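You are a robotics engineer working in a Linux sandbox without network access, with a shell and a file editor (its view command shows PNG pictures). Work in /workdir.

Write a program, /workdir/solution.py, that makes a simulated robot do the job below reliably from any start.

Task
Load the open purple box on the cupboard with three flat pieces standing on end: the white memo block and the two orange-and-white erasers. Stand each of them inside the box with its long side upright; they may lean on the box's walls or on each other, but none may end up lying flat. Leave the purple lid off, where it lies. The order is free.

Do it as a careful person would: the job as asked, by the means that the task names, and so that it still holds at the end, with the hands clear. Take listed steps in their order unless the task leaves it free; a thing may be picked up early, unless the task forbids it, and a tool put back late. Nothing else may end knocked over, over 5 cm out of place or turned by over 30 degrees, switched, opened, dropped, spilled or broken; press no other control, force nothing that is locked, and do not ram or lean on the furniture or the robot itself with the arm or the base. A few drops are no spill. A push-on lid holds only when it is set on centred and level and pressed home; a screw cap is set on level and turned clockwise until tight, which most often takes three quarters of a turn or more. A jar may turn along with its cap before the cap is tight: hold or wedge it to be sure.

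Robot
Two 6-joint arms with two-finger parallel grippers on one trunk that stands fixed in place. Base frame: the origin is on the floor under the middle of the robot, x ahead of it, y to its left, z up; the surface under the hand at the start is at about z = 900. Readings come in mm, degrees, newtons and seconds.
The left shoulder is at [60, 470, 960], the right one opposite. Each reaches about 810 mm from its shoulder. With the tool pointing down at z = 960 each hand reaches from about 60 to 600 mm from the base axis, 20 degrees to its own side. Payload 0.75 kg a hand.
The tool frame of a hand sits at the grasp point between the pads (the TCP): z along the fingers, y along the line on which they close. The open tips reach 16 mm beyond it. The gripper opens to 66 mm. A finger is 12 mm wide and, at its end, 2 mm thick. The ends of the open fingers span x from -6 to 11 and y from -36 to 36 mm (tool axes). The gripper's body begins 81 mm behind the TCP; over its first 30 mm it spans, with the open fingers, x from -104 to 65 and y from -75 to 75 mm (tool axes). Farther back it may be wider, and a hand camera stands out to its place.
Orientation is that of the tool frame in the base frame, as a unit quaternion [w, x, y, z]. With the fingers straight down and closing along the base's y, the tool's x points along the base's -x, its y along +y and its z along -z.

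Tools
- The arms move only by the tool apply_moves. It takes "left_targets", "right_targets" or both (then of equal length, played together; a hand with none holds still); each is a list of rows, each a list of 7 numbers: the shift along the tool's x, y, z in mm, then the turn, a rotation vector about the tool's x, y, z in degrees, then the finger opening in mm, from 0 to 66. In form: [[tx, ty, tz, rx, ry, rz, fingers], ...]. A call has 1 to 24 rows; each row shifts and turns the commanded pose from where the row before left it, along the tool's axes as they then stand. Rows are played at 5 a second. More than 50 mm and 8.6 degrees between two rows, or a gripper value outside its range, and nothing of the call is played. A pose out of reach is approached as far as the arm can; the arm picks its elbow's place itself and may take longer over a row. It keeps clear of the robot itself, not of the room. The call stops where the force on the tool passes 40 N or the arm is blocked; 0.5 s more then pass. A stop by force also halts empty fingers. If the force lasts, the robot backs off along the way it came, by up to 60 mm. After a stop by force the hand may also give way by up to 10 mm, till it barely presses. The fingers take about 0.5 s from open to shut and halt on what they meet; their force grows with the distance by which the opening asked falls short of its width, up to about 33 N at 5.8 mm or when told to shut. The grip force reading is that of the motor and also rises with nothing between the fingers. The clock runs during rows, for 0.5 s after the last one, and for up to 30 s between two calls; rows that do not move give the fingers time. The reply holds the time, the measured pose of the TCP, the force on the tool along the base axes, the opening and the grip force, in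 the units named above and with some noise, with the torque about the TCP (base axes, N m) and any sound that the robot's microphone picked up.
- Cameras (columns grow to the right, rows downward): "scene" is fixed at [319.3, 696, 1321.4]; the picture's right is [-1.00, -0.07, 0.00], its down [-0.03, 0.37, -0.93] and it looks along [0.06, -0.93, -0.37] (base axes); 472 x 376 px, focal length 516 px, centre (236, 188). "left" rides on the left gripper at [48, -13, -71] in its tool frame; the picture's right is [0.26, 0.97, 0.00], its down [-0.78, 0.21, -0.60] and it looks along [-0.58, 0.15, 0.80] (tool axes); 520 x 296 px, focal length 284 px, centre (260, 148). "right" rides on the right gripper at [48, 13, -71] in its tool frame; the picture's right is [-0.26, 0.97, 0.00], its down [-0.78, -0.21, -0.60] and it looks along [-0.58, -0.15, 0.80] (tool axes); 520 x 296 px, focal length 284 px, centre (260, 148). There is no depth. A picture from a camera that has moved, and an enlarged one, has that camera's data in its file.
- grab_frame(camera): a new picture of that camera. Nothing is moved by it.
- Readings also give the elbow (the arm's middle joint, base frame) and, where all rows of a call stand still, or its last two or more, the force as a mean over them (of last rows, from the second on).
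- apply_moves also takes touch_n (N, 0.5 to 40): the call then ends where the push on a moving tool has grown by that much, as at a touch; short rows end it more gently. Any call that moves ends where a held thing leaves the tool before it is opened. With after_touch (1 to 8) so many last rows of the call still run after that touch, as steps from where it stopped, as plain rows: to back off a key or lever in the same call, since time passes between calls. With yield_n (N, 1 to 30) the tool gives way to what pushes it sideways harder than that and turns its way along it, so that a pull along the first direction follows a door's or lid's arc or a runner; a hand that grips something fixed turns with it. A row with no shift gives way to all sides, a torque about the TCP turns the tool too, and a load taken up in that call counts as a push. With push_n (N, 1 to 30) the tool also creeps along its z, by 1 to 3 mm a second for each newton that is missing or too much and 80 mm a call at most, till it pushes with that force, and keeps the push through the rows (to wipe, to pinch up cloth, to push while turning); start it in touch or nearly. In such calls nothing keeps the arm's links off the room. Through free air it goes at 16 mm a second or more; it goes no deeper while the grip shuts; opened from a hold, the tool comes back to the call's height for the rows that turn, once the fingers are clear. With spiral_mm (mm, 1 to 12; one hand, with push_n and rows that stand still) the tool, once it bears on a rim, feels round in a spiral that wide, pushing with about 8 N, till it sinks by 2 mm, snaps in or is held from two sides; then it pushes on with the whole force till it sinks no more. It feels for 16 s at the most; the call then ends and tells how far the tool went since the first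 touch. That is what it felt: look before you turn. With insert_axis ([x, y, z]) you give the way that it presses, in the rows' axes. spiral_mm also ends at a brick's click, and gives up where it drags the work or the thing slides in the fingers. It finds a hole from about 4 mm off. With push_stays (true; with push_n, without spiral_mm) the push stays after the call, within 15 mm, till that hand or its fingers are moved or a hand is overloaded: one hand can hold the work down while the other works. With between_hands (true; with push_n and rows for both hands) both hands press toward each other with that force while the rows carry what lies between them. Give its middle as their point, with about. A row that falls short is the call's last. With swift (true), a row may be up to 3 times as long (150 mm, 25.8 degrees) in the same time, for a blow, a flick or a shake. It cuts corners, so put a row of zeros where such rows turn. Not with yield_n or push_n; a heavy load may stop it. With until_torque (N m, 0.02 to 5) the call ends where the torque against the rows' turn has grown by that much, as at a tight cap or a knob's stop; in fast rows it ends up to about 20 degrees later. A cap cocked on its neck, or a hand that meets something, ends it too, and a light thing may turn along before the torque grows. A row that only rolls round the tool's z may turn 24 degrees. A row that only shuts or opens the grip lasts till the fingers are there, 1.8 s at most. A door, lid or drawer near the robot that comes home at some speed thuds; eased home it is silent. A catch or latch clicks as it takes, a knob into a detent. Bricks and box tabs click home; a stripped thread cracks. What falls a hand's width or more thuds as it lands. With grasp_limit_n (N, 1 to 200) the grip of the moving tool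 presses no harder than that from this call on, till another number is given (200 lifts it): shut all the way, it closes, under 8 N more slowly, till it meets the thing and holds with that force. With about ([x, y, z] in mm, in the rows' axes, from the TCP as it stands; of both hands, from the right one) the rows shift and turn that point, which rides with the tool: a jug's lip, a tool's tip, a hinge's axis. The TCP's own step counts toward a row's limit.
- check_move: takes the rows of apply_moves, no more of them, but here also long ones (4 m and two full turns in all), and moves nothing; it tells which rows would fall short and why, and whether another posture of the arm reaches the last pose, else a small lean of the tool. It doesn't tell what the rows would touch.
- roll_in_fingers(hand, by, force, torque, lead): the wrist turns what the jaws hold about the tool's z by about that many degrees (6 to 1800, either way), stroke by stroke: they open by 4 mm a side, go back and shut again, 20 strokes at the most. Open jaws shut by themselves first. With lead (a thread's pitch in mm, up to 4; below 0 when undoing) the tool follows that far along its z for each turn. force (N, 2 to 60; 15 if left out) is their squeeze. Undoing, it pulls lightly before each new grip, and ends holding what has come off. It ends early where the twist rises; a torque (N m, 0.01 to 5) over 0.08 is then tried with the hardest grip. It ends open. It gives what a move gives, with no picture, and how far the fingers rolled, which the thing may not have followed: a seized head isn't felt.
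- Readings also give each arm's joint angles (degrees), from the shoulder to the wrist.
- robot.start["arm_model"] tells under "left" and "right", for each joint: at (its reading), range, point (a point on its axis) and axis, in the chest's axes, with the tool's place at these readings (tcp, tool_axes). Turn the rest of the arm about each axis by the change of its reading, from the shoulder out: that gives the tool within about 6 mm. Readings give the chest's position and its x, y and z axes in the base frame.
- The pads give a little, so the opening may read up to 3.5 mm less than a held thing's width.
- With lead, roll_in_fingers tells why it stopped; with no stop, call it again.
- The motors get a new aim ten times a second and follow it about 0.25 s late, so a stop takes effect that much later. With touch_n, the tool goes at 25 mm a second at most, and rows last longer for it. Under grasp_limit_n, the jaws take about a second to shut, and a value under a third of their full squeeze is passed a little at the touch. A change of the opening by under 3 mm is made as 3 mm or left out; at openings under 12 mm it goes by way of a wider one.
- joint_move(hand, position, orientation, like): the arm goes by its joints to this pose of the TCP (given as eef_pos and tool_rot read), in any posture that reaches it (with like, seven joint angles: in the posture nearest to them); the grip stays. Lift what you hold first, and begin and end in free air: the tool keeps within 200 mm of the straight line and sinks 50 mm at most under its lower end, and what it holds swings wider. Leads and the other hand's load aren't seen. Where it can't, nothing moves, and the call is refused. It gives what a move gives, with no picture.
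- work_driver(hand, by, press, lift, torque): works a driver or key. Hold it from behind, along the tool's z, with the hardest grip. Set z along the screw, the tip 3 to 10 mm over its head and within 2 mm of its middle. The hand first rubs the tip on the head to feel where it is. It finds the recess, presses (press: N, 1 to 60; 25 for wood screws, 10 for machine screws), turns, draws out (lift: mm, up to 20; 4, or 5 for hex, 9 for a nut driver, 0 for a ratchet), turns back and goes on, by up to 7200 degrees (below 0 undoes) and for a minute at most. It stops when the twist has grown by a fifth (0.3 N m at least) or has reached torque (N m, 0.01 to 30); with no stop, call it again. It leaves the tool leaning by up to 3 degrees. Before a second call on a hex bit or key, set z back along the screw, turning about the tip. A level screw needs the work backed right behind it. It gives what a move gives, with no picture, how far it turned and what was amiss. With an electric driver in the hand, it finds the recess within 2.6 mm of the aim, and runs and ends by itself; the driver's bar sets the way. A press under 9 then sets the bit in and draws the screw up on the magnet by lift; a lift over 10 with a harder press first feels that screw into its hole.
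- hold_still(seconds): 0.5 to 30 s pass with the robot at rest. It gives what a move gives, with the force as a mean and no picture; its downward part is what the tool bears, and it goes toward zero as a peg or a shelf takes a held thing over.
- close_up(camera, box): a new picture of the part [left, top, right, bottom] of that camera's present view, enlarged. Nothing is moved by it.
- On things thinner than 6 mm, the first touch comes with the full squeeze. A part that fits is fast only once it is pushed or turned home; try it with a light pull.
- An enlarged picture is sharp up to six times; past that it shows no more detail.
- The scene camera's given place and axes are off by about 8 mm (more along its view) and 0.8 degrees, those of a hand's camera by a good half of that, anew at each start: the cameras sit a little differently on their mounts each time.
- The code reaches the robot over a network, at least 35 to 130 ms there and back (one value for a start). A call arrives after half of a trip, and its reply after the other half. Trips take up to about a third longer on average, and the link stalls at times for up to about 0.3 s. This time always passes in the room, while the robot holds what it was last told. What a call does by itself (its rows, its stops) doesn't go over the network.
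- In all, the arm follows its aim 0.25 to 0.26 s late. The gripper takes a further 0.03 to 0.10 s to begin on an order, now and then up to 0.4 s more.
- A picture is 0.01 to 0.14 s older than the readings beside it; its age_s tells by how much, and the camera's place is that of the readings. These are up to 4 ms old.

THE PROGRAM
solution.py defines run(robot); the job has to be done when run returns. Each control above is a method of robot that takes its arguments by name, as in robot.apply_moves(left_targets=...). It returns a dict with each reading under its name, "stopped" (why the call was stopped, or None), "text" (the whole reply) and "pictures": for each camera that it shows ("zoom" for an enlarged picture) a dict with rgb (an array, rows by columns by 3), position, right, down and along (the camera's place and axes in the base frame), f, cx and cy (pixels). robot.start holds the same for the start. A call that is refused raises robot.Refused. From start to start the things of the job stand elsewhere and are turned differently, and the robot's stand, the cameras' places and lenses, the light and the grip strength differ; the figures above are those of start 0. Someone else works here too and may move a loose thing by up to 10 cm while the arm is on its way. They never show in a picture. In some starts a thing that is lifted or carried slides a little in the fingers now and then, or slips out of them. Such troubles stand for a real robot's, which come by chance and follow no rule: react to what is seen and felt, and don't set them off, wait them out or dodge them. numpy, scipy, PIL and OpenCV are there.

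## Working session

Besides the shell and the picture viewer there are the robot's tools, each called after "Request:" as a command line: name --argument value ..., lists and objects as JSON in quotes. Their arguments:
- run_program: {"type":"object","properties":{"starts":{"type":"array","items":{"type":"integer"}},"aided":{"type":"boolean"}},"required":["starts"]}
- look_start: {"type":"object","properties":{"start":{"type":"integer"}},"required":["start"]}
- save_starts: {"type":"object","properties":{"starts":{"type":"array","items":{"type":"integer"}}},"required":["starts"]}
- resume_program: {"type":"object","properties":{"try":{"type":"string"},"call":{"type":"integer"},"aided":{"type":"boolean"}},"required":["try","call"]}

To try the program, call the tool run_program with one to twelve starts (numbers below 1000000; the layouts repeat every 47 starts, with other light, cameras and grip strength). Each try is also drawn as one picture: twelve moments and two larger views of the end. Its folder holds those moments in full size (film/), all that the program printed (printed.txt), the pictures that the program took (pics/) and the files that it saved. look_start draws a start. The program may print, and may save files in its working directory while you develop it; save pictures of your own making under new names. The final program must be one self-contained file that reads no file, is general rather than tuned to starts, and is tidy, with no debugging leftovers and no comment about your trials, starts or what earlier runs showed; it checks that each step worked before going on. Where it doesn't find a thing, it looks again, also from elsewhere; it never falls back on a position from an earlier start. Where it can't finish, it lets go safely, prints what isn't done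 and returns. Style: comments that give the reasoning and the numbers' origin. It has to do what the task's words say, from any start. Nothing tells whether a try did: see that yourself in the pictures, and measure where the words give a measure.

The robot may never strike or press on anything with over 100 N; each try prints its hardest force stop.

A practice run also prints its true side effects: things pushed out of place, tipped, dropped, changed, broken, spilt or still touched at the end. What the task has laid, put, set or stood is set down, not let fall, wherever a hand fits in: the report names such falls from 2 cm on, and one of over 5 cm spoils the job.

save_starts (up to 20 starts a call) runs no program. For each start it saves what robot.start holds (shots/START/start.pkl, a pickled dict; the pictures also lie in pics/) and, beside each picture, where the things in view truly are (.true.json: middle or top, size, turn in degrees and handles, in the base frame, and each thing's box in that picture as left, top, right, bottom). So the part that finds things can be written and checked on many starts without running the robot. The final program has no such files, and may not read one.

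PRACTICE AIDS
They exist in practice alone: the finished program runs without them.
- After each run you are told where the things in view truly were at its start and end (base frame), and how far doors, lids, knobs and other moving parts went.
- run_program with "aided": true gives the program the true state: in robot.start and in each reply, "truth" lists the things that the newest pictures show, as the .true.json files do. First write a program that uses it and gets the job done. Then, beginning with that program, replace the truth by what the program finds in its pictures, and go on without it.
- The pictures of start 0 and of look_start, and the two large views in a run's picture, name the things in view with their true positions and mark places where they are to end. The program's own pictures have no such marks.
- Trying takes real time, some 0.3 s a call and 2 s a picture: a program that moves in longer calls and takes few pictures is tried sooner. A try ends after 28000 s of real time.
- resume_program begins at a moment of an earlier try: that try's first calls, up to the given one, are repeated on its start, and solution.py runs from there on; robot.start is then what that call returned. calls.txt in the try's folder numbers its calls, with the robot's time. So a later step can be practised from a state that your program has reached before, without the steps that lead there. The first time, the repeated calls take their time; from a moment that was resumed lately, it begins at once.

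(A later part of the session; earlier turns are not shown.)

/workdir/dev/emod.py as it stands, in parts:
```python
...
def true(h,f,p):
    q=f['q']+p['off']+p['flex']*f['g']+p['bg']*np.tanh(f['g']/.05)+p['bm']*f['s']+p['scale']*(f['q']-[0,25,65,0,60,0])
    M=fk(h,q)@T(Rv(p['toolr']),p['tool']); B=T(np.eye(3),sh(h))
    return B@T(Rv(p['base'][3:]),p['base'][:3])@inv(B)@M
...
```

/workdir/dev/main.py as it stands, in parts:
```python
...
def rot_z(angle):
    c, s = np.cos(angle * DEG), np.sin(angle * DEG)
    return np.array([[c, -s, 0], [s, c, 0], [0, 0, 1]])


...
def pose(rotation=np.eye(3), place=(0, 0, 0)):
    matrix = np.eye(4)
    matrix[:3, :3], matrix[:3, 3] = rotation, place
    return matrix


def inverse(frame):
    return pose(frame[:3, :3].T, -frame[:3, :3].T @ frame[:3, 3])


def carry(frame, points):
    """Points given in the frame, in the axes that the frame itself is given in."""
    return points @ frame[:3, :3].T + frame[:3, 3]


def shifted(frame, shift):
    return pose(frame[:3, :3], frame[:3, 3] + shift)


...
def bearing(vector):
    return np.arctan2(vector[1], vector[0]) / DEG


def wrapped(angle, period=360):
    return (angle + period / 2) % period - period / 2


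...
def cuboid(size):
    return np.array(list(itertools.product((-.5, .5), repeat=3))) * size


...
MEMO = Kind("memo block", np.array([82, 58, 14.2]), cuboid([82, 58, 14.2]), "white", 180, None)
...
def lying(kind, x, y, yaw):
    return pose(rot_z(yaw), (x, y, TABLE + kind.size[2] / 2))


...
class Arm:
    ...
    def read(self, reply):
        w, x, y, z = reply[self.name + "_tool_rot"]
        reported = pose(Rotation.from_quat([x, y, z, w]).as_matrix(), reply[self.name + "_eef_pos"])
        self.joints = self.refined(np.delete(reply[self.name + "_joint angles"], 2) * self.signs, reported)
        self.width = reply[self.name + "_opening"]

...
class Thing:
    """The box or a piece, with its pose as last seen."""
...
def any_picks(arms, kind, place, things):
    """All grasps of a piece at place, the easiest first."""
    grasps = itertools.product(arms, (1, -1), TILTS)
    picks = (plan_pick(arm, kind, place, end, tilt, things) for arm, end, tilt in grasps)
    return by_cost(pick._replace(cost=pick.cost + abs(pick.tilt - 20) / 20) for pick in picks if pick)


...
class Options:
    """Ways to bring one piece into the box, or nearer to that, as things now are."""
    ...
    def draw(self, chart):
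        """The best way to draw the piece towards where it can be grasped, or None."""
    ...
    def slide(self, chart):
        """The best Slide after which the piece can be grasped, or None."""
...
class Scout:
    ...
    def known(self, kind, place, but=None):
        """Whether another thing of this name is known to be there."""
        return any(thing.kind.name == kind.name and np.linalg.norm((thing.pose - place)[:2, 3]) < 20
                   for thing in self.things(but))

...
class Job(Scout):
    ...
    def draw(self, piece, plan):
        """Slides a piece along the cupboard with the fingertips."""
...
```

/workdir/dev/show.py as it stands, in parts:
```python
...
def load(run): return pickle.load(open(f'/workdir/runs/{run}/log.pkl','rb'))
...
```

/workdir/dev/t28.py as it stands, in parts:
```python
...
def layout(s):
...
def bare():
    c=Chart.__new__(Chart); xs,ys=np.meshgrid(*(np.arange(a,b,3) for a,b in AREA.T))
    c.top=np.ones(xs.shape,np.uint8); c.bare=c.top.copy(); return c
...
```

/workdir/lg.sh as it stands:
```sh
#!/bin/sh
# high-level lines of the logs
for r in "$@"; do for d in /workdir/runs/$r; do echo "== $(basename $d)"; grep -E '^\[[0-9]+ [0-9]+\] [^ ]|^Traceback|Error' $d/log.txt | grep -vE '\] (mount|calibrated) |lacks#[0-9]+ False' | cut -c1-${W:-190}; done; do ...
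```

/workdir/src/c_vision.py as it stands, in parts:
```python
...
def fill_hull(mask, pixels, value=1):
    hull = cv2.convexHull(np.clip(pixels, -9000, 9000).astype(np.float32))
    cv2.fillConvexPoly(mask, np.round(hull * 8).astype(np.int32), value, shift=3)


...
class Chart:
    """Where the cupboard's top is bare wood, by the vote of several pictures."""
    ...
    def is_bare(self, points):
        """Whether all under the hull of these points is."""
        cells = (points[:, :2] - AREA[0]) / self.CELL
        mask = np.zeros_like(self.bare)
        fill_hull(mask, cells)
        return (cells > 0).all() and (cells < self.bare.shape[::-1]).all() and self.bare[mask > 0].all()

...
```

Request:
run_program --starts '[751,798,845,636,629,655,640]' --aided true

```text
start 751: the program ran to its end; ended at 780 s after 683 calls; force stops 0; side effects: none; picture: runs/055_start751/film.png
truly, at the start (base frame, mm): memo block middle [727.0, -211.0, 907.0], turned -56.0 degrees; eraser middle [549.0, -57.0, 906.0], turned 94.0 degrees; eraser middle [400.0, -71.0, 906.0], turned 50.0 degrees; slotted lid middle [488.0, -332.0, 904.0], turned -45.0 degrees; slot box middle [581.0, -201.0, 929.0], turned -125.0 degrees
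truly, at the end (base frame, mm): memo block middle [750.0, -124.0, 907.0], turned -49.0 degrees; eraser middle [604.0, -229.0, 935.0], turned 31.0 degrees; eraser middle [607.0, -176.0, 935.0], turned 179.0 degrees; slotted lid middle [488.0, -332.0, 904.0], turned -45.0 degrees; slot box middle [579.0, -201.0, 929.0], turned -125.0 degrees
truly, parts that move: right cupboard door slides from 0 (shut) to 335 (open) mm: 0 at the start, 0 to 0 on the way, 0 at the end
Trouble: the memo block is no longer where it was.
Trouble: neither arm can get at the memo block.
Trouble: neither arm can get at the memo block.
Trouble: neither arm can get at the memo block.
Trouble: neither arm can get at the memo block.
Trouble: neither arm can get at the memo block.
Trouble: neither arm can get at the memo block.
Not done: not standing in the box: memo block.
done t 780.5 calls 683

start 798: the program ran to its end; ended at 783 s after 689 calls; force stops 0; side effects: none; picture: runs/055_start798/film.png
truly, at the start (base frame, mm): memo block middle [727.0, -211.0, 907.0], turned -56.0 degrees; slot box top [581.0, -201.0, 904.0], turned -125.0 degrees; eraser middle [549.0, -57.0, 906.0], turned 94.0 degrees; eraser middle [400.0, -71.0, 906.0], turned 50.0 degrees; slotted lid middle [488.0, -332.0, 904.0], turned -45.0 degrees; slot box middle [581.0, -201.0, 929.0], turned -125.0 degrees
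truly, at the end (base frame, mm): memo block middle [593.0, -169.0, 945.0], turned 145.0 degrees; eraser middle [636.0, -20.0, 906.0], turned 104.0 degrees; eraser middle [614.0, -214.0, 935.0], turned -138.0 degrees; slotted lid middle [488.0, -332.0, 904.0], turned -45.0 degrees; slot box middle [580.0, -201.0, 929.0], turned -125.0 degrees
truly, parts that move: right cupboard door slides from 0 (shut) to 335 (open) mm: 0 at the start, 0 to 0 on the way, 0 at the end
Trouble: neither arm can get at the eraser.
Trouble: neither arm can get at the eraser.
Trouble: neither arm can get at the eraser.
Trouble: neither arm can get at the eraser.
Trouble: neither arm can get at the eraser.
Trouble: neither arm can get at the eraser.
Not done: not standing in the box: eraser.
done t 782.7 calls 689

start 845: the program ran to its end; ended at 829 s after 724 calls; force stops 0; side effects: none; picture: runs/055_start845/film.png
truly, at the start (base frame, mm): memo block middle [727.0, -211.0, 907.0], turned -56.0 degrees; eraser middle [549.0, -57.0, 906.0], turned 94.0 degrees; eraser middle [400.0, -71.0, 906.0], turned 50.0 degrees; slotted lid middle [488.0, -332.0, 904.0], turned -45.0 degrees; slot box middle [581.0, -201.0, 929.0], turned -125.0 degrees
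truly, at the end (base frame, mm): memo block middle [766.0, -146.0, 907.0], turned -54.0 degrees; eraser middle [603.0, -226.0, 935.0], turned -176.0 degrees; eraser middle [615.0, -181.0, 935.0], turned 174.0 degrees; slotted lid middle [488.0, -332.0, 904.0], turned -45.0 degrees; slot box middle [580.0, -200.0, 929.0], turned -125.0 degrees
truly, parts that move: right cupboard door slides from 0 (shut) to 335 (open) mm: 0 at the start, 0 to 0 on the way, 0 at the end
Trouble: the memo block is not quite where it was.
Trouble: neither arm can get at the memo block.
Trouble: neither arm can get at the memo block.
Trouble: neither arm can get at the memo block.
Trouble: neither arm can get at the memo block.
Trouble: neither arm can get at the memo block.
Trouble: neither arm can get at the memo block.
Not done: not standing in the box: memo block.
done t 828.5 calls 724

start 636: the program ran to its end; ended at 463 s after 403 calls; force stops 0; side effects: none; picture: runs/055_start636/film.png
truly, at the start (base frame, mm): memo block middle [426.0, -49.0, 907.0], turned 11.0 degrees; eraser middle [345.0, 39.0, 906.0], turned 148.0 degrees; eraser middle [533.0, -158.0, 906.0], turned -152.0 degrees; slotted lid middle [580.0, -290.0, 904.0], turned 0.0 degrees; notebook middle [580.0, 280.0, 906.0], turned 90.0 degrees; slot box middle [669.0, -86.0, 929.0], turned 159.0 degrees; book middle [543.0, 426.0, 1017.0], turned -90.0 degrees
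truly, at the end (base frame, mm): memo block middle [665.0, -90.0, 945.0], turned 129.0 degrees; slot box top [669.0, -85.0, 904.0], turned 159.0 degrees; eraser middle [696.0, -98.0, 935.0], turned -159.0 degrees; eraser middle [674.0, -54.0, 935.0], turned 21.0 degrees; glue stick middle [380.0, 500.0, 948.0], turned 0.0 degrees; book middle [543.0, 426.0, 1017.0], turned -90.0 degrees; book middle [543.0, 463.0, 1017.0], turned -90.0 degrees; book middle [543.0, 500.0, 1017.0], turned -90.0 degrees; slotted lid middle [580.0, -290.0, 904.0], turned 0.0 degrees; notebook middle [580.0, 280.0, 906.0], turned 90.0 degrees
Trouble: the eraser is not quite where it was.
All three pieces were stood in the box.
done t 462.7 calls 403

start 629: the program ran to its end; ended at 682 s after 618 calls; force stops 1, the hardest at 40 N; side effects: none; picture: runs/055_start629/film.png
truly, at the start (base frame, mm): memo block middle [402.0, 85.0, 907.0], turned -93.0 degrees; eraser middle [513.0, 149.0, 906.0], turned -23.0 degrees; eraser middle [385.0, -143.0, 906.0], turned -149.0 degrees; slotted lid middle [580.0, -240.0, 904.0], turned 0.0 degrees; notebook middle [580.0, 330.0, 906.0], turned 90.0 degrees; slot box middle [681.0, -62.0, 929.0], turned 61.0 degrees
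truly, at the end (base frame, mm): memo block middle [664.0, -75.0, 945.0], turned 131.0 degrees; slot box top [681.0, -62.0, 904.0], turned 61.0 degrees; eraser middle [689.0, -78.0, 935.0], turned -72.0 degrees; eraser middle [706.0, -67.0, 935.0], turned -72.0 degrees; book middle [543.0, 476.0, 1017.0], turned -90.0 degrees; notebook middle [580.0, 330.0, 906.0], turned 90.0 degrees; slotted lid middle [580.0, -240.0, 904.0], turned 0.0 degrees
Trouble: the left arm stopped in row 1 (left hand): the held thing left the tool; the commanded pose is now the measured one.
All three pieces were stood in the box. The last look did not show one eraser.
done t 681.8 calls 618

start 655: the simulator could not run this start; take another

start 640: the program ran to its end; ended at 568 s after 456 calls; force stops 0; side effects: none; picture: runs/055_start640/film.png
truly, at the start (base frame, mm): memo block middle [634.0, 289.0, 907.0], turned 158.0 degrees; eraser middle [317.0, 209.0, 906.0], turned -71.0 degrees; eraser middle [402.0, 12.0, 906.0], turned -59.0 degrees; glue stick middle [380.0, 650.0, 948.0], turned 0.0 degrees; book middle [543.0, 650.0, 1017.0], turned -90.0 degrees; book middle [543.0, 613.0, 1017.0], turned -90.0 degrees; book middle [543.0, 576.0, 1017.0], turned -90.0 degrees
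truly, at the end (base frame, mm): memo block middle [598.0, 86.0, 945.0], turned -141.0 degrees; slot box top [592.0, 92.0, 904.0], turned 149.0 degrees; eraser middle [602.0, 70.0, 935.0], turned 122.0 degrees; eraser middle [613.0, 58.0, 935.0], turned 122.0 degrees; glue stick middle [380.0, 650.0, 948.0], turned 0.0 degrees; book middle [543.0, 576.0, 1017.0], turned -90.0 degrees; book middle [543.0, 613.0, 1017.0], turned -90.0 degrees; notebook middle [580.0, 430.0, 906.0], turned 90.0 degrees; book middle [543.0, 650.0, 1017.0], turned -90.0 degrees
truly, parts that move: right cupboard door slides from 0 (shut) to 335 (open) mm: 0 at the start, 0 to 0 on the way, 0 at the end
Trouble: the eraser is no longer where it was.
All three pieces were stood in the box. The last look did not show one eraser.
done t 567.5 calls 456
```

```bash
cd /workdir; W=170 ./lg.sh '055_start751' '055_start798' '055_start845' | grep -vE 'standing#|fallen#|hoist|lowered|let go'
```

```text
== 055_start751
[157 157] SLIDE [ 587.5 -201.4  928.3] yaw 54.9 tilt 0.1 -> [-94.   34.2] head 55 tilt 20 cost -5.0
[182 207] slid [ 495.1 -167.5  929. ] yaw 54.9 tilt 0.4 [-91.6  32.5   0. ]
[214 237] PICK memo block right 1 37.5 cost 1.1
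[223 258] LOOK FAILED #75 memo block
[223 258] TROUBLE in pick the memo block is no longer where it was
[223 258] RECOVER m[750,-124,907] t0; e[549,-57,906] t0; e[400,-71,906] t0;
[260 290] DRAW [555.  -56.9 905.8] yaw 94.2 tilt 0.0 -> [539.8 -43.8] open 7
[276 332] drawn [537.  -40.2 906.1] yaw 95.7 tilt 0.3
[276 332] SLIDE [ 495.1 -167.5  929. ] yaw 54.9 tilt 0.4 -> [ 91.6 -32.5] head 55 tilt 20 cost 0.0
[299 377] slid [ 584.4 -200.3  928.9] yaw 55.0 tilt 0.5 [-2.6 -0.5  0. ]
[299 377] PICK eraser right 1 37.5 cost 0.4
[319 411] hold#105 True 0.96/0.64 [ 2.5  0.5 -3.3 -0.7  0.7 -0.2] at [ 559.8  -58.  1024.5] yaw 49.6 tilt 1.7 w 20.9 m[750,-124,907] t0; e[531,-41,906] t0; e[557,-57,1024
[331 424] LOOK FAILED #113 box
[350 446] PUT done m[750,-124,907] t0; e[531,-41,906] t0; e[607,-176,935] t90;
[382 478] PICK eraser left -1 40.0 cost 2.7
[400 499] LAY [463.8 -60.5 919.5]
[416 520] PICK eraser right -1 32.5 cost 0.4
[450 567] LOOK FAILED #160 box
[467 586] PUT done m[750,-124,907] t0; e[604,-229,935] t90; e[607,-176,935] t90;
[499 615] RECOVER m[750,-124,907] t0; e[604,-229,935] t90; e[607,-176,935] t90;
[535 647] RECOVER m[750,-124,907] t0; e[604,-229,935] t90; e[607,-176,935] t90;
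[571 679] RECOVER m[750,-124,907] t0; e[604,-229,935] t90; e[607,-176,935] t90;
[607 711] RECOVER m[750,-124,907] t0; e[604,-229,935] t90; e[607,-176,935] t90;
[643 743] RECOVER m[750,-124,907] t0; e[604,-229,935] t90; e[607,-176,935] t90;
[679 774] RECOVER m[750,-124,907] t0; e[604,-229,935] t90; e[607,-176,935] t90;
== 055_start798
[172 162] DRAW [554.2 -58.1 905.8] yaw 94.0 tilt 0.0 -> [474.4 -63.7] open 43
[188 210] drawn [639.  -20.1 905.7] yaw 103.7 tilt 0.1
[220 239] SLIDE [ 587.2 -202.3  928.8] yaw 55.0 tilt 0.2 -> [-94.   34.2] head 55 tilt 20 cost -5.0
[243 287] slid [ 492.7 -168.6  929. ] yaw 54.8 tilt 0.6 [-93.5  32.4   0. ]
[275 317] PICK memo block right 1 37.5 cost 1.1
[299 349] LAY [515.5 -10.  919.6]
[315 369] SLIDE [ 492.7 -168.6  929. ] yaw 54.8 tilt 0.6 -> [ 93.5 -32.4] head 55 tilt 20 cost 0.0
[336 409] slid [ 583.7 -202.2  929.3] yaw 54.8 tilt 0.1 [-2.7 -1.1  0. ]
[336 409] PICK eraser right 1 32.5 cost 0.2
[366 457] hold#124 True 0.98/0.86 [-1.5 -0.4  4.8  1.2  5.9  1.2] at [ 559.5 -172.8 1017.8] yaw 1.2 tilt 92.4 w 20.9 m[544,-9,907] t0; e[636,-20,906] t0; e[553,-172,1017]
[373 461] LOOK FAILED #129 box
[390 480] PUT done m[544,-9,907] t0; e[636,-20,906] t0; e[613,-214,935] t90;
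[422 509] PICK memo block right 1 37.5 cost -0.3
[473 569] PUT done m[593,-169,945] t90; e[636,-20,906] t0; e[614,-214,935] t90;
[505 600] RECOVER m[593,-169,945] t90; e[636,-20,906] t0; e[614,-214,935] t90;
[541 634] RECOVER m[593,-169,945] t90; e[636,-20,906] t0; e[614,-214,935] t90;
[577 668] RECOVER m[593,-169,945] t90; e[636,-20,906] t0; e[614,-214,935] t90;
[613 704] RECOVER m[593,-169,945] t90; e[636,-20,906] t0; e[614,-214,935] t90;
[649 739] RECOVER m[593,-169,945] t90; e[636,-20,906] t0; e[614,-214,935] t90;
[685 774] RECOVER m[593,-169,945] t90; e[636,-20,906] t0; e[614,-214,935] t90;
== 055_start845
[158 161] SLIDE [ 587.9 -202.2  928.9] yaw 55.1 tilt 0.1 -> [-94.   34.2] head 55 tilt 20 cost -5.0
[181 209] slid [ 492.7 -168.1  929.1] yaw 54.8 tilt 0.6 [-94.2  32.4   0. ]
[213 240] PICK memo block right 1 37.5 cost 1.1
[220 258] TROUBLE in pick the memo block is not quite where it was
[220 258] RECOVER m[766,-146,907] t0; e[549,-57,906] t0; e[400,-71,906] t0;
[253 290] SLIDE [ 492.7 -168.1  929.1] yaw 54.8 tilt 0.6 -> [ 94.2 -32.4] head 55 tilt 20 cost 0.0
[276 341] slid [ 584.6 -199.6  929.5] yaw 54.7 tilt 0.5 [-2.2  0.6  0. ]
[308 372] DRAW [554.7 -57.6 905.8] yaw 94.1 tilt 0.0 -> [474.9 -63.4] open 43
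[326 419] drawn [479.9 -63.  905.8] yaw 94.2 tilt 0.5
[326 419] PICK eraser right 1 37.5 cost 0.4
[358 464] LOOK FAILED #121 box
[375 484] PUT done m[766,-146,907] t0; e[476,-63,906] t0; e[615,-181,935] t90;
[375 484] PICK eraser right 1 27.5 cost 2.2
[410 532] LOOK FAILED #144 box
[430 556] PUT done m[766,-146,907] t0; e[603,-226,935] t90; e[615,-181,935] t90;
[462 586] RECOVER m[766,-146,907] t0; e[603,-226,935] t90; e[615,-181,935] t90;
[498 619] RECOVER m[766,-146,907] t0; e[603,-226,935] t90; e[615,-181,935] t90;
[554 669] RECOVER m[766,-146,907] t0; e[603,-226,935] t90; e[615,-181,935] t90;
[609 720] RECOVER m[766,-146,907] t0; e[603,-226,935] t90; e[615,-181,935] t90;
[665 771] RECOVER m[766,-146,907] t0; e[603,-226,935] t90; e[615,-181,935] t90;
[720 822] RECOVER m[766,-146,907] t0; e[603,-226,935] t90; e[615,-181,935] t90;
```

```bash
cd /workdir/dev; cat > t46.py <<'E'
"moves of things that the robot did not make, from aided logs"
import pickle,glob,re,numpy as np,os
out=[]
for d in sorted(glob.glob('/workdir/runs/0[2-5]*/log.pkl')):
    run=d.split('/')[-2]; L=pickle.load(open(d,'rb')); last={}; n=int(run.split('start')[1])
    txt=open(d.replace('log.pkl','log.txt')).read()
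    grips=[int(x) for x in re.findall(r'\[(\d+) \d+\]   grip \w+ 0 ',txt)]+[int(x) for x in re.findall(r'\[(\d+) \d+\] drawn',txt)]
    seq=[]
    for p in L['pics']:
        T=p['truth']
        if not T: continue
        T=T.get('things',T) if isinstance(T,dict) else T
        seq.append((p['call'],[(t['name'],np.array(t['centre']),t.get('yaw'),t.get('tilt')) for t in T if 'centre' in t and t['name'] in('eraser','memo block','slot box')]))
    out.append((run,seq,grips))
pickle.dump(out,open('/tmp/moves.pkl','wb'))
E
time python3 t46.py; cat > t47.py <<'E'
import pickle,numpy as np
S=[np.array([60,470]),np.array([60,-470])]; reach=lambda c:min(np.linalg.norm(c[:2]-s) for s in S)
tot=0; done=set()
for run,seq,grips in pickle.load(open('/tmp/moves.pkl','rb')):
    if not seq: continue
    n=int(run.split('start')[1]); 
    if n in done: continue
    done.add(n); tot+=1; known=[]
    for call,T in seq:
        for name,c,yaw,tilt in T:
            same=[k for k in known if k[0]==name]
            if any(np.linalg.norm(k[1]-c)<8 for k in same): continue
            if len(same)<(2 if name=='eraser' else 1) : known.append([name,c,yaw,call]); continue
            present=[t[1] for t in T if t[0]==name]
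            cand=[k for k in same if not any(np.linalg.norm(k[1]-x)<8 for x in present)]
            if not cand: continue
            k=min(cand,key=lambda k:np.linalg.norm(k[1]-c))
            if abs(c[2]-k[1][2])<2 and c[2]<932 and 15<np.linalg.norm(k[1]-c)<120 and not any(call-45<g<call for g in grips):
                print(run,n%47,call,name,k[1][:2],'->',c[:2],'d %.0f dyaw %.0f reach %.0f -> %.0f'%(np.linalg.norm(c-k[1]),(yaw-k[2]+180)%360-180,reach(k[1]),reach(c)))
            k[1],k[2]=c,yaw
print(tot)
E
python3 t47.py
```

```text
020_start4 4 92 eraser [433.  63.] -> [480.  28.] d 59 dyaw 2 reach 552 -> 610
021_start3 3 125 eraser [481. 172.] -> [434. 187.] d 49 dyaw 0 reach 516 -> 469
021_start3 3 144 memo block [572. 106.] -> [563. 137.] d 32 dyaw 2 reach 628 -> 603
021_start3 3 161 memo block [563. 137.] -> [542. 142.] d 22 dyaw 6 reach 603 -> 583
023_start0 0 117 eraser [353. 144.] -> [439. 155.] d 87 dyaw -3 reach 438 -> 493
023_start19 19 118 eraser [341.  58.] -> [357.   9.] d 52 dyaw -2 reach 499 -> 548
023_start19 19 267 memo block [646. 206.] -> [608. 242.] d 52 dyaw -1 reach 643 -> 594
025_start53 6 244 memo block [613. 254.] -> [560. 207.] d 71 dyaw -7 reach 594 -> 565
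025_start54 7 111 eraser [362.   8.] -> [413. -78.] d 100 dyaw -4 reach 552 -> 528
025_start64 17 104 eraser [ 398. -224.] -> [ 368. -182.] d 52 dyaw -2 reach 418 -> 422
028_start100 6 288 memo block [613. 254.] -> [587. 255.] d 26 dyaw -1 reach 594 -> 569
028_start50 3 138 eraser [347. -57.] -> [412. -65.] d 65 dyaw -2 reach 503 -> 537
028_start50 3 312 memo block [572. 106.] -> [576. 133.] d 27 dyaw 0 reach 628 -> 616
028_start66 19 304 memo block [646. 206.] -> [608. 246.] d 55 dyaw 11 reach 643 -> 592
032_start147 6 142 memo block [613. 254.] -> [531. 198.] d 99 dyaw 3 reach 594 -> 544
032_start149 8 174 memo block [591. 283.] -> [576. 288.] d 16 dyaw 1 reach 563 -> 547
032_start149 8 183 memo block [576. 288.] -> [606. 275.] d 33 dyaw 0 reach 547 -> 580
032_start149 8 192 memo block [606. 275.] -> [587. 282.] d 20 dyaw 1 reach 580 -> 560
032_start149 8 201 memo block [587. 282.] -> [572. 286.] d 16 dyaw 0 reach 560 -> 544
032_start149 8 210 memo block [572. 286.] -> [600. 274.] d 30 dyaw -1 reach 544 -> 574
032_start149 8 219 memo block [600. 274.] -> [583. 280.] d 18 dyaw 0 reach 574 -> 556
032_start149 8 228 memo block [583. 280.] -> [562. 288.] d 22 dyaw 0 reach 556 -> 534
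032_start149 8 237 memo block [562. 288.] -> [595. 276.] d 35 dyaw 1 reach 534 -> 569
032_start149 8 246 memo block [595. 276.] -> [575. 281.] d 21 dyaw 0 reach 569 -> 549
032_start149 8 255 memo block [575. 281.] -> [605. 270.] d 32 dyaw 1 reach 549 -> 581
032_start149 8 264 memo block [605. 270.] -> [588. 277.] d 18 dyaw 1 reach 581 -> 562
032_start149 8 273 memo block [588. 277.] -> [570. 283.] d 19 dyaw 0 reach 562 -> 543
032_start149 8 282 memo block [570. 283.] -> [602. 269.] d 35 dyaw -3 reach 543 -> 578
032_start149 8 300 memo block [588. 273.] -> [571. 277.] d 17 dyaw 0 reach 564 -> 546
032_start149 8 309 memo block [571. 277.] -> [603. 263.] d 35 dyaw 0 reach 546 -> 581
032_start149 8 318 memo block [603. 263.] -> [584. 270.] d 20 dyaw 0 reach 581 -> 561
032_start149 8 399 memo block [605. 262.] -> [591. 268.] d 15 dyaw 0 reach 583 -> 568
032_start149 8 408 memo block [591. 268.] -> [564. 279.] d 29 dyaw 0 reach 568 -> 539
032_start149 8 418 memo block [564. 279.] -> [593. 267.] d 31 dyaw -1 reach 539 -> 570
032_start149 8 436 memo block [593. 267.] -> [576. 270.] d 17 dyaw 1 reach 570 -> 553
032_start149 8 445 memo block [576. 270.] -> [602. 259.] d 28 dyaw 0 reach 553 -> 582
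039_start151 10 150 eraser [ 455. -172.] -> [ 448. -115.] d 57 dyaw 9 reach 495 -> 526
039_start165 24 129 eraser [ 451. -133.] -> [516. -70.] d 91 dyaw 3 reach 516 -> 607
047_start328 46 358 eraser [539. -47.] -> [427. -55.] d 112 dyaw 0 reach 639 -> 554
047_start375 46 281 eraser [549. -57.] -> [481.   6.] d 93 dyaw 0 reach 640 -> 627
047_start46 46 284 eraser [549. -57.] -> [480.   5.] d 93 dyaw 0 reach 640 -> 627
050_start422 46 454 eraser [549. -57.] -> [481.   4.] d 91 dyaw 0 reach 640 -> 628
051_start29 29 284 memo block [634. 289.] -> [600. 303.] d 37 dyaw 0 reach 602 -> 565
051_start332 3 294 memo block [572. 106.] -> [564. 136.] d 31 dyaw 0 reach 628 -> 605
051_start335 6 145 eraser [461. 275.] -> [452. 198.] d 78 dyaw 12 reach 446 -> 477
051_start335 6 299 memo block [613. 254.] -> [582. 271.] d 35 dyaw 0 reach 594 -> 559
051_start347 18 216 eraser [513. 149.] -> [496.  79.] d 72 dyaw 0 reach 555 -> 586
051_start349 20 166 eraser [379. 265.] -> [345. 315.] d 60 dyaw -3 reach 379 -> 324
051_start353 24 398 memo block [679. 124.] -> [640. 140.] d 42 dyaw 3 reach 709 -> 667
052_start339 10 203 eraser [ 455. -172.] -> [ 466. -107.] d 66 dyaw 14 reach 495 -> 545
052_start469 46 651 memo block [ 675. -236.] -> [ 702. -217.] d 33 dyaw -1 reach 658 -> 690
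053_start516 46 229 memo block [ 727. -211.] -> [ 779. -181.] d 60 dyaw -1 reach 716 -> 775
053_start563 46 186 eraser [549. -57.] -> [477.  -5.] d 89 dyaw -14 reach 640 -> 625
053_start610 46 224 memo block [ 727. -210.] -> [ 687. -135.] d 85 dyaw 1 reach 716 -> 711
054_start657 46 224 memo block [ 727. -210.] -> [ 719. -148.] d 63 dyaw 6 reach 716 -> 733
054_start657 46 350 eraser [549. -57.] -> [514. -46.] d 37 dyaw 0 reach 640 -> 621
054_start704 46 360 eraser [549. -57.] -> [474. -63.] d 75 dyaw 0 reach 640 -> 581
054_start751 46 225 memo block [ 727. -211.] -> [ 664. -147.] d 90 dyaw -5 reach 716 -> 685
054_start751 46 279 eraser [549. -57.] -> [524. -37.] d 32 dyaw 0 reach 640 -> 635
054_start751 46 350 memo block [ 664. -147.] -> [ 692. -194.] d 55 dyaw 0 reach 685 -> 690
055_start640 29 199 eraser [317. 209.] -> [352. 253.] d 56 dyaw 7 reach 366 -> 364
055_start640 29 311 memo block [634. 289.] -> [600. 304.] d 37 dyaw 0 reach 602 -> 565
055_start798 46 187 eraser [549. -57.] -> [636. -20.] d 95 dyaw 10 reach 640 -> 731
055_start845 46 219 memo block [ 727. -211.] -> [ 766. -146.] d 76 dyaw 2 reach 716 -> 777
055_start845 46 325 eraser [549. -57.] -> [476. -63.] d 73 dyaw 0 reach 640 -> 582
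62
real	0m20.742s
user	0m4.616s
sys	0m7.363s
```

Request:
save_starts --starts '[20,21,22,23,24,25,26,27,28,29,30,32,33,34,36,37,39,40,41,42]'

```text
shots/20: start.pkl, pics/000_scene.true.json, pics/000_right.true.json, pics/000_left.true.json
shots/21: start.pkl, pics/000_scene.true.json, pics/000_right.true.json, pics/000_left.true.json
shots/22: start.pkl, pics/000_scene.true.json, pics/000_right.true.json, pics/000_left.true.json
shots/23: start.pkl, pics/000_scene.true.json, pics/000_right.true.json, pics/000_left.true.json
shots/24: start.pkl, pics/000_scene.true.json, pics/000_right.true.json, pics/000_left.true.json
shots/25: start.pkl, pics/000_scene.true.json, pics/000_right.true.json, pics/000_left.true.json
shots/26: start.pkl, pics/000_scene.true.json, pics/000_right.true.json, pics/000_left.true.json
shots/27: start.pkl, pics/000_scene.true.json, pics/000_right.true.json, pics/000_left.true.json
shots/28: start.pkl, pics/000_scene.true.json, pics/000_right.true.json, pics/000_left.true.json
shots/29: start.pkl, pics/000_scene.true.json, pics/000_right.true.json, pics/000_left.true.json
shots/30: start.pkl, pics/000_scene.true.json, pics/000_right.true.json, pics/000_left.true.json
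shots/32: start.pkl, pics/000_scene.true.json, pics/000_right.true.json, pics/000_left.true.json
shots/33: start.pkl, pics/000_scene.true.json, pics/000_right.true.json, pics/000_left.true.json
shots/34: start.pkl, pics/000_scene.true.json, pics/000_right.true.json, pics/000_left.true.json
shots/36: start.pkl, pics/000_scene.true.json, pics/000_right.true.json, pics/000_left.true.json
shots/37: start.pkl, pics/000_scene.true.json, pics/000_right.true.json, pics/000_left.true.json
shots/39: start.pkl, pics/000_scene.true.json, pics/000_right.true.json, pics/000_left.true.json
shots/40: start.pkl, pics/000_scene.true.json, pics/000_right.true.json, pics/000_left.true.json
shots/41: start.pkl, pics/000_scene.true.json, pics/000_right.true.json, pics/000_left.true.json
shots/42: start.pkl, pics/000_scene.true.json, pics/000_right.true.json, pics/000_left.true.json
```

Request:
save_starts --starts '[43,44,45,46]'

```text
shots/43: start.pkl, pics/000_scene.true.json, pics/000_right.true.json, pics/000_left.true.json
shots/44: start.pkl, pics/000_scene.true.json, pics/000_right.true.json, pics/000_left.true.json
shots/45: start.pkl, pics/000_scene.true.json, pics/000_right.true.json, pics/000_left.true.json
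shots/46: start.pkl, pics/000_scene.true.json, pics/000_right.true.json, pics/000_left.true.json
```

```bash
cd /workdir/dev; cat > t48.py <<'E'
"layout table"
from t28 import *
def alltruth(s):
    T={}
    for f in glob.glob(f'../shots/{s}/pics/*.true.json'):
        for t in json.load(open(f))['things']:
            if 'centre' in t: T[(t['name'],tuple(t['centre']))]=t
    return list(T.values())
S=[a.shoulder[:2] for a in arms]; reach=lambda c:min(np.linalg.norm(np.array(c[:2])-s) for s in S)
if __name__=='__main__':
  for s in sorted(map(int,os.listdir('../shots'))):
    if s>46: continue
    T=alltruth(s); o=[]
    for t in sorted(T,key=lambda t:t['name']):
        if t['name'] in('eraser','memo block','slot box','slotted lid','notebook'): o.append('%s(%d,%d)%s'%(t['name'][:1] if t['name']!='slotted lid' else 'L',*t['centre'][:2],'r%d'%reach(t['centre']) if t['name'][0] in 'em' or t['name']=='slot box' else 'y%d'%t['yaw']))
    print(s,' '.join(o))
E
python3 t48.py
```

```text
0 e(353,144)r438 e(429,-72)r542 m(479,24)r611 n(580,330)y90 s(540,-116)r596 L(580,-240)y0
1 e(310,53)r486 e(455,-31)r590 m(627,185)r634 n(580,380)y90 s(621,-45)r703 L(580,-190)y0
3 e(481,172)r515 e(347,-57)r503 m(572,106)r628 n(580,380)y90 s(576,-11)r690 L(580,-190)y0
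4 e(433,63)r552 e(445,-32)r583 m(701,161)r711 s(639,8)r740 L(630,-240)y0
6 e(461,275)r445 e(338,-12)r535 m(613,254)r593 n(580,430)y90 s(499,42)r613
7 e(329,132)r431 e(362,8)r551 m(433,196)r462 n(580,430)y90 s(544,50)r640 L(580,-140)y0
8 e(402,119)r490 e(345,78)r484 m(602,280)r574 n(580,480)y90 s(640,99)r688 L(580,-90)y0
9 e(409,162)r465 e(511,-184)r534 m(561,195)r571 s(560,88)r629 L(630,-140)y0
10 e(392,10)r567 e(455,-172)r494 m(628,239)r613 n(580,430)y90 s(509,33)r626 L(580,-140)y0
11 e(411,102)r508 e(373,9)r557 m(543,164)r571 n(580,380)y90 s(561,-46)r656 L(580,-190)y0
12 e(327,211)r371 e(394,46)r539 m(633,289)r600 n(580,580)y90 s(633,139)r661 L(580,10)y0
13 e(526,188)r544 e(341,-67)r491 m(619,121)r659 n(580,380)y90 s(557,-22)r669 L(580,-190)y0
15 e(536,143)r577 e(388,-55)r529 m(533,240)r526 n(580,380)y90 s(590,28)r690 L(580,-190)y0
16 e(376,-69)r510 e(553,-156)r584 m(474,80)r568 s(661,-133)r689 L(580,-290)y0
17 e(506,168)r538 e(398,-224)r418 m(407,183)r450 n(580,380)y90 s(617,-23)r714 L(580,-190)y0
18 e(513,149)r555 e(385,-143)r461 m(402,85)r514 n(580,330)y90 s(681,-62)r743 L(580,-240)y0
19 e(339,197)r390 e(341,58)r498 m(646,206)r642 n(580,480)y90 s(491,78)r582 L(580,-90)y0
20 e(379,265)r379 e(526,55)r624 m(592,258)r572 n(580,480)y90 s(396,120)r485
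21 e(384,309)r361 e(380,-35)r540 m(631,312)r592 s(590,42)r681 L(580,-90)y0
22 e(544,98)r610 e(381,-260)r383 m(522,185)r542 s(546,-67)r631 L(630,-240)y0
23 e(360,33)r530 e(369,-143)r450 m(556,62)r642 n(580,280)y90 s(648,-104)r692 L(580,-290)y0
24 e(526,123)r581 e(451,-133)r516 m(679,124)r709 n(580,380)y90 s(612,-25)r709 L(580,-190)y0
25 e(345,39)r516 e(533,-158)r566 m(426,-49)r557 n(580,280)y90 s(669,-86)r720 L(580,-290)y0
26 e(479,156)r523 e(465,-161)r509 m(640,187)r645 s(536,21)r654 L(630,-240)y0
27 e(460,70)r565 e(463,-108)r541 m(420,262)r415 s(669,79)r723 L(580,-90)y0
28 e(412,45)r551 e(425,-116)r508 m(444,268)r433 n(580,430)y90 s(523,12)r651 L(580,-140)y0
29 e(317,209)r366 e(402,12)r571 m(634,289)r601
30 e(365,149)r442 e(372,10)r555 m(514,180)r538 n(580,380)y90 s(663,36)r742 L(580,-190)y0
32 e(469,341)r428 e(402,-38)r551 m(712,212)r701 s(471,173)r507 L(630,-40)y0
33 e(359,37)r526 e(423,-189)r459 m(530,143)r572 s(546,-86)r619 L(580,-240)y0
34 e(384,184)r432 e(368,-19)r546 m(529,238)r523 n(580,380)y90 s(588,-62)r667 L(580,-190)y0
36 e(469,-57)r581 e(432,-166)r480 m(445,182)r480 s(577,-55)r663 L(580,-190)y0
37 e(405,6)r578 e(482,-77)r576 m(527,145)r568 s(645,-34)r729 L(630,-190)y0
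39 e(413,297)r393 e(338,-90)r470 m(668,221)r657 n(580,480)y90 s(471,161)r514 L(580,-90)y0
40 e(438,11)r594 e(431,-81)r537 m(460,166)r502 n(580,330)y90 s(663,-48)r736 L(580,-240)y0
41 e(440,51)r565 e(418,-128)r495 m(481,254)r473 s(560,28)r667 L(630,-140)y0
42 e(527,119)r584 e(314,-192)r376 m(412,122)r494 n(580,330)y90 s(481,-68)r582 L(580,-240)y0
43 e(478,49)r593 e(428,-122)r506 m(499,209)r510 s(660,-56)r729 L(630,-190)y0
44 e(457,-9)r608 e(314,-173)r390 m(555,89)r624 s(673,-83)r725 L(580,-290)y0
45 e(313,202)r368 e(473,-172)r509 m(535,143)r576 s(569,0)r692 L(580,-140)y0
46 e(549,-57)r640 e(400,-71)r524 m(727,-211)r715 s(581,-201)r586 L(488,-332)y-45
```

```bash
cd /workdir/dev; cat > t49.py <<'E'
"how often does a moved piece end where nothing can be done with it?"
from t48 import *
import cv2,pickle
LID={6:(580,-140),16:None,20:(580,-90),29:(580,-140)}
def world(s):
    T=alltruth(s); g=lambda n:[t for t in T if t['name']==n]
    yaw=-45 if s==46 else 0
    lid=g('slotted lid')[0]['centre'][:2] if g('slotted lid') else LID[s]
    F=pose(rot_z(yaw),(*lid,0))      # cupboard frame at the lid
    c=Chart.__new__(Chart); xs,ys=np.meshgrid(np.arange(250,900,3),np.arange(-400,450,3)); P=carry(inverse(F),np.dstack([xs,ys,0*xs]))
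    c.top=((P[...,0]>-285)&(P[...,0]<165)&(P[...,1]>-65)).astype(np.uint8); c.bare=c.top.copy()
    c.bare[(abs(P[...,0])<52)&(abs(P[...,1])<52)]=0; c.bare[(abs(P[...,0])<110)&(abs(P[...,1]-570)<80)]=0
    c.wall=Wall(F[:3,0],F[:3,0]@F[:3,3]+165)
    things=layout(s)
    if not any(t.kind is BOX for t in things): things.append(Thing(BOX,lying(BOX,592,92,149)))
    return c,things
def stamp(c,things):
    d=copy.copy(c); d.bare=c.bare.copy()
    for t in things: fill_hull(d.bare,(carry(t.pose,cuboid(t.kind.size+8))[:,:2]-AREA[0])/3,0)
    return d
def samples(n=60):
    g=np.random.default_rng(1)
    for s in sorted(map(int,os.listdir('../shots'))):
        if s>46: continue
        c,things=world(s)
        for i,p in enumerate(things):
            if p.kind is BOX: continue
            others=[t for t in things if t is not p]; d=stamp(c,others); ok=[]
            for _ in range(2000):
                v=rot_z(g.uniform(0,360))[:,0]*g.uniform(50,100); q=shifted(p.pose,v)@pose(rot_z(g.uniform(-15,15)))
                if d.is_bare(carry(q,cuboid(p.kind.size+16))): ok.append(q)
                if len(ok)==n: break
            for q in ok: yield s,p.kind,q,others,d,1/len(ok)
if __name__=='__main__':
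    k,nk=int(sys.argv[1]),int(sys.argv[2]); res=[]
    for i,(s,kind,q,others,d,w) in enumerate(samples()):
        r=reach(q[:3,3])
        if r<640 or i%nk!=k: continue
        for a in arms: a.wall=d.wall
        p=Thing(kind,q); box=[t for t in others if t.kind is BOX][0]; o=Options(arms,p,box,others)
        how='pick' if any_picks(arms,kind,q,others) else 'draw' if o.draw(d) else 'slide' if any_picks(arms,kind,q,[]) and o.slide(stamp(d,[p])) else 'NONE'
        res.append((i,s,kind.name,r,how,w)); 
        if how=='NONE': print(i,s,kind.name,np.round(q[:2,3]),'yaw %.0f r %.0f'%(bearing(q[:,0]),r),flush=True)
    pickle.dump(res,open(f'/tmp/mc{k}.pkl','wb'))
E
(OMP_NUM_THREADS=1 OPENBLAS_NUM_THREADS=1 timeout 560 python3 t49.py 0 2 > /tmp/mc0.txt 2>&1 & OMP_NUM_THREADS=1 OPENBLAS_NUM_THREADS=1 timeout 560 python3 t49.py 1 2 > /tmp/mc1.txt 2>&1; wait); sort -n /tmp/mc0.txt /tmp/mc1.txt | awk '{print $2,$3}' | uniq -c; tail -3 /tmp/mc0.txt; ls /tmp/mc*.pkl
```

```text
     16 4 memo
      8 13 memo
2006 13 memo block [662.  66.] yaw 79 r 725
2014 13 memo block [683.  75.] yaw 79 r 737
2026 13 memo block [697.  95.] yaw 80 r 739ls: cannot access '/tmp/mc*.pkl': No such file or directory
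```

```bash
cd /workdir/dev; cp main.py /tmp/main_v12.py; python3 - <<'E'
s=open('t49.py').read()
s=s.replace("if r<640 or i%nk!=k: continue","if r<(705 if kind is MEMO else 680) or i%nk!=k: continue")
s=s.replace("if how=='NONE': print(i,s,kind.name,np.round(q[:2,3]),'yaw %.0f r %.0f'%(bearing(q[:,0]),r),flush=True)",
"sh=min(S,key=lambda x:np.linalg.norm(q[:2,3]-x)); print(i,s,kind.name[:4],how,np.round(q[:2,3]),'yaw %.0f r %.0f phi %.0f'%(bearing(q[:,0]),r,abs(wrapped(bearing(q[:,0])-bearing(q[:2,3]-sh),180))),flush=True)")
s=s.replace("def samples(n=60)","def samples(n=40)")
open('t49.py','w').write(s)
E
(OMP_NUM_THREADS=1 OPENBLAS_NUM_THREADS=1 timeout 570 python3 t49.py 0 2 > /tmp/mc0.txt 2>&1 & OMP_NUM_THREADS=1 OPENBLAS_NUM_THREADS=1 timeout 570 python3 t49.py 1 2 > /tmp/mc1.txt 2>&1; wait); sort -n /tmp/mc0.txt /tmp/mc1.txt | awk '{print $2,$3,$4}' | sort -n | uniq -c; grep -h NONE /tmp/mc?.txt | sort -n
```

```text
      2 1 memo draw
      6 4 memo NONE
      8 4 memo pick
      8 13 memo NONE
     10 13 memo draw
      1 13 memo pick
      9 20 eras pick
      3 22 eras draw
      1 22 eras pick
      2 23 memo pick
     17 26 memo draw
      8 32 memo pick
      1 39 memo draw
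      4 44 memo pick
      2 46 eras NONE
     10 46 eras draw
      1 46 eras pick
     19 46 memo NONE
     16 46 memo slide
362 4 memo NONE [725.  68.] yaw 138 r 778 phi 11
373 4 memo NONE [720.  85.] yaw 149 r 764 phi 1
380 4 memo NONE [734.  95.] yaw 155 r 771 phi 4
386 4 memo NONE [722.  75.] yaw 142 r 771 phi 7
397 4 memo NONE [702. 102.] yaw 162 r 740 phi 12
398 4 memo NONE [730.  80.] yaw 156 r 776 phi 6
1320 13 memo NONE [689.  75.] yaw 85 r 743 phi 63
1322 13 memo NONE [692.  94.] yaw 93 r 735 phi 56
1324 13 memo NONE [694. 101.] yaw 83 r 734 phi 66
1335 13 memo NONE [685.  63.] yaw 107 r 746 phi 40
1345 13 memo NONE [665.  54.] yaw 106 r 734 phi 40
1346 13 memo NONE [687.  86.] yaw 90 r 736 phi 59
1354 13 memo NONE [682.  62.] yaw 98 r 744 phi 48
1357 13 memo NONE [687.  52.] yaw 82 r 753 phi 64
4801 46 memo NONE [ 766. -154.] yaw 25 r 774 phi 1
4803 46 memo NONE [ 779. -157.] yaw 26 r 784 phi 3
4808 46 memo NONE [ 756. -138.] yaw 32 r 771 phi 6
4811 46 memo NONE [ 776. -150.] yaw 47 r 785 phi 23
4813 46 memo NONE [ 777. -178.] yaw 31 r 774 phi 9
4814 46 memo NONE [ 798. -155.] yaw 25 r 803 phi 1
4816 46 memo NONE [ 770. -180.] yaw 32 r 767 phi 10
4818 46 memo NONE [ 800. -156.] yaw 43 r 804 phi 20
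4819 46 memo NONE [ 780. -193.] yaw 33 r 771 phi 12
4822 46 memo NONE [ 768. -139.] yaw 25 r 781 phi 0
4823 46 memo NONE [ 794. -146.] yaw 31 r 803 phi 7
4824 46 memo NONE [ 795. -144.] yaw 48 r 804 phi 24
4826 46 memo NONE [ 761. -121.] yaw 40 r 783 phi 14
4829 46 memo NONE [ 771. -145.] yaw 48 r 782 phi 24
4830 46 memo NONE [ 795. -152.] yaw 41 r 801 phi 18
4833 46 memo NONE [ 759. -172.] yaw 46 r 760 phi 23
4835 46 memo NONE [ 777. -197.] yaw 46 r 767 phi 25
4836 46 memo NONE [ 787. -156.] yaw 28 r 792 phi 5
4838 46 memo NONE [ 760. -162.] yaw 28 r 765 phi 4
4840 46 eras NONE [608. -64.] yaw 92 r 682 phi 56
4852 46 eras NONE [645. -42.] yaw 86 r 724 phi 50
```

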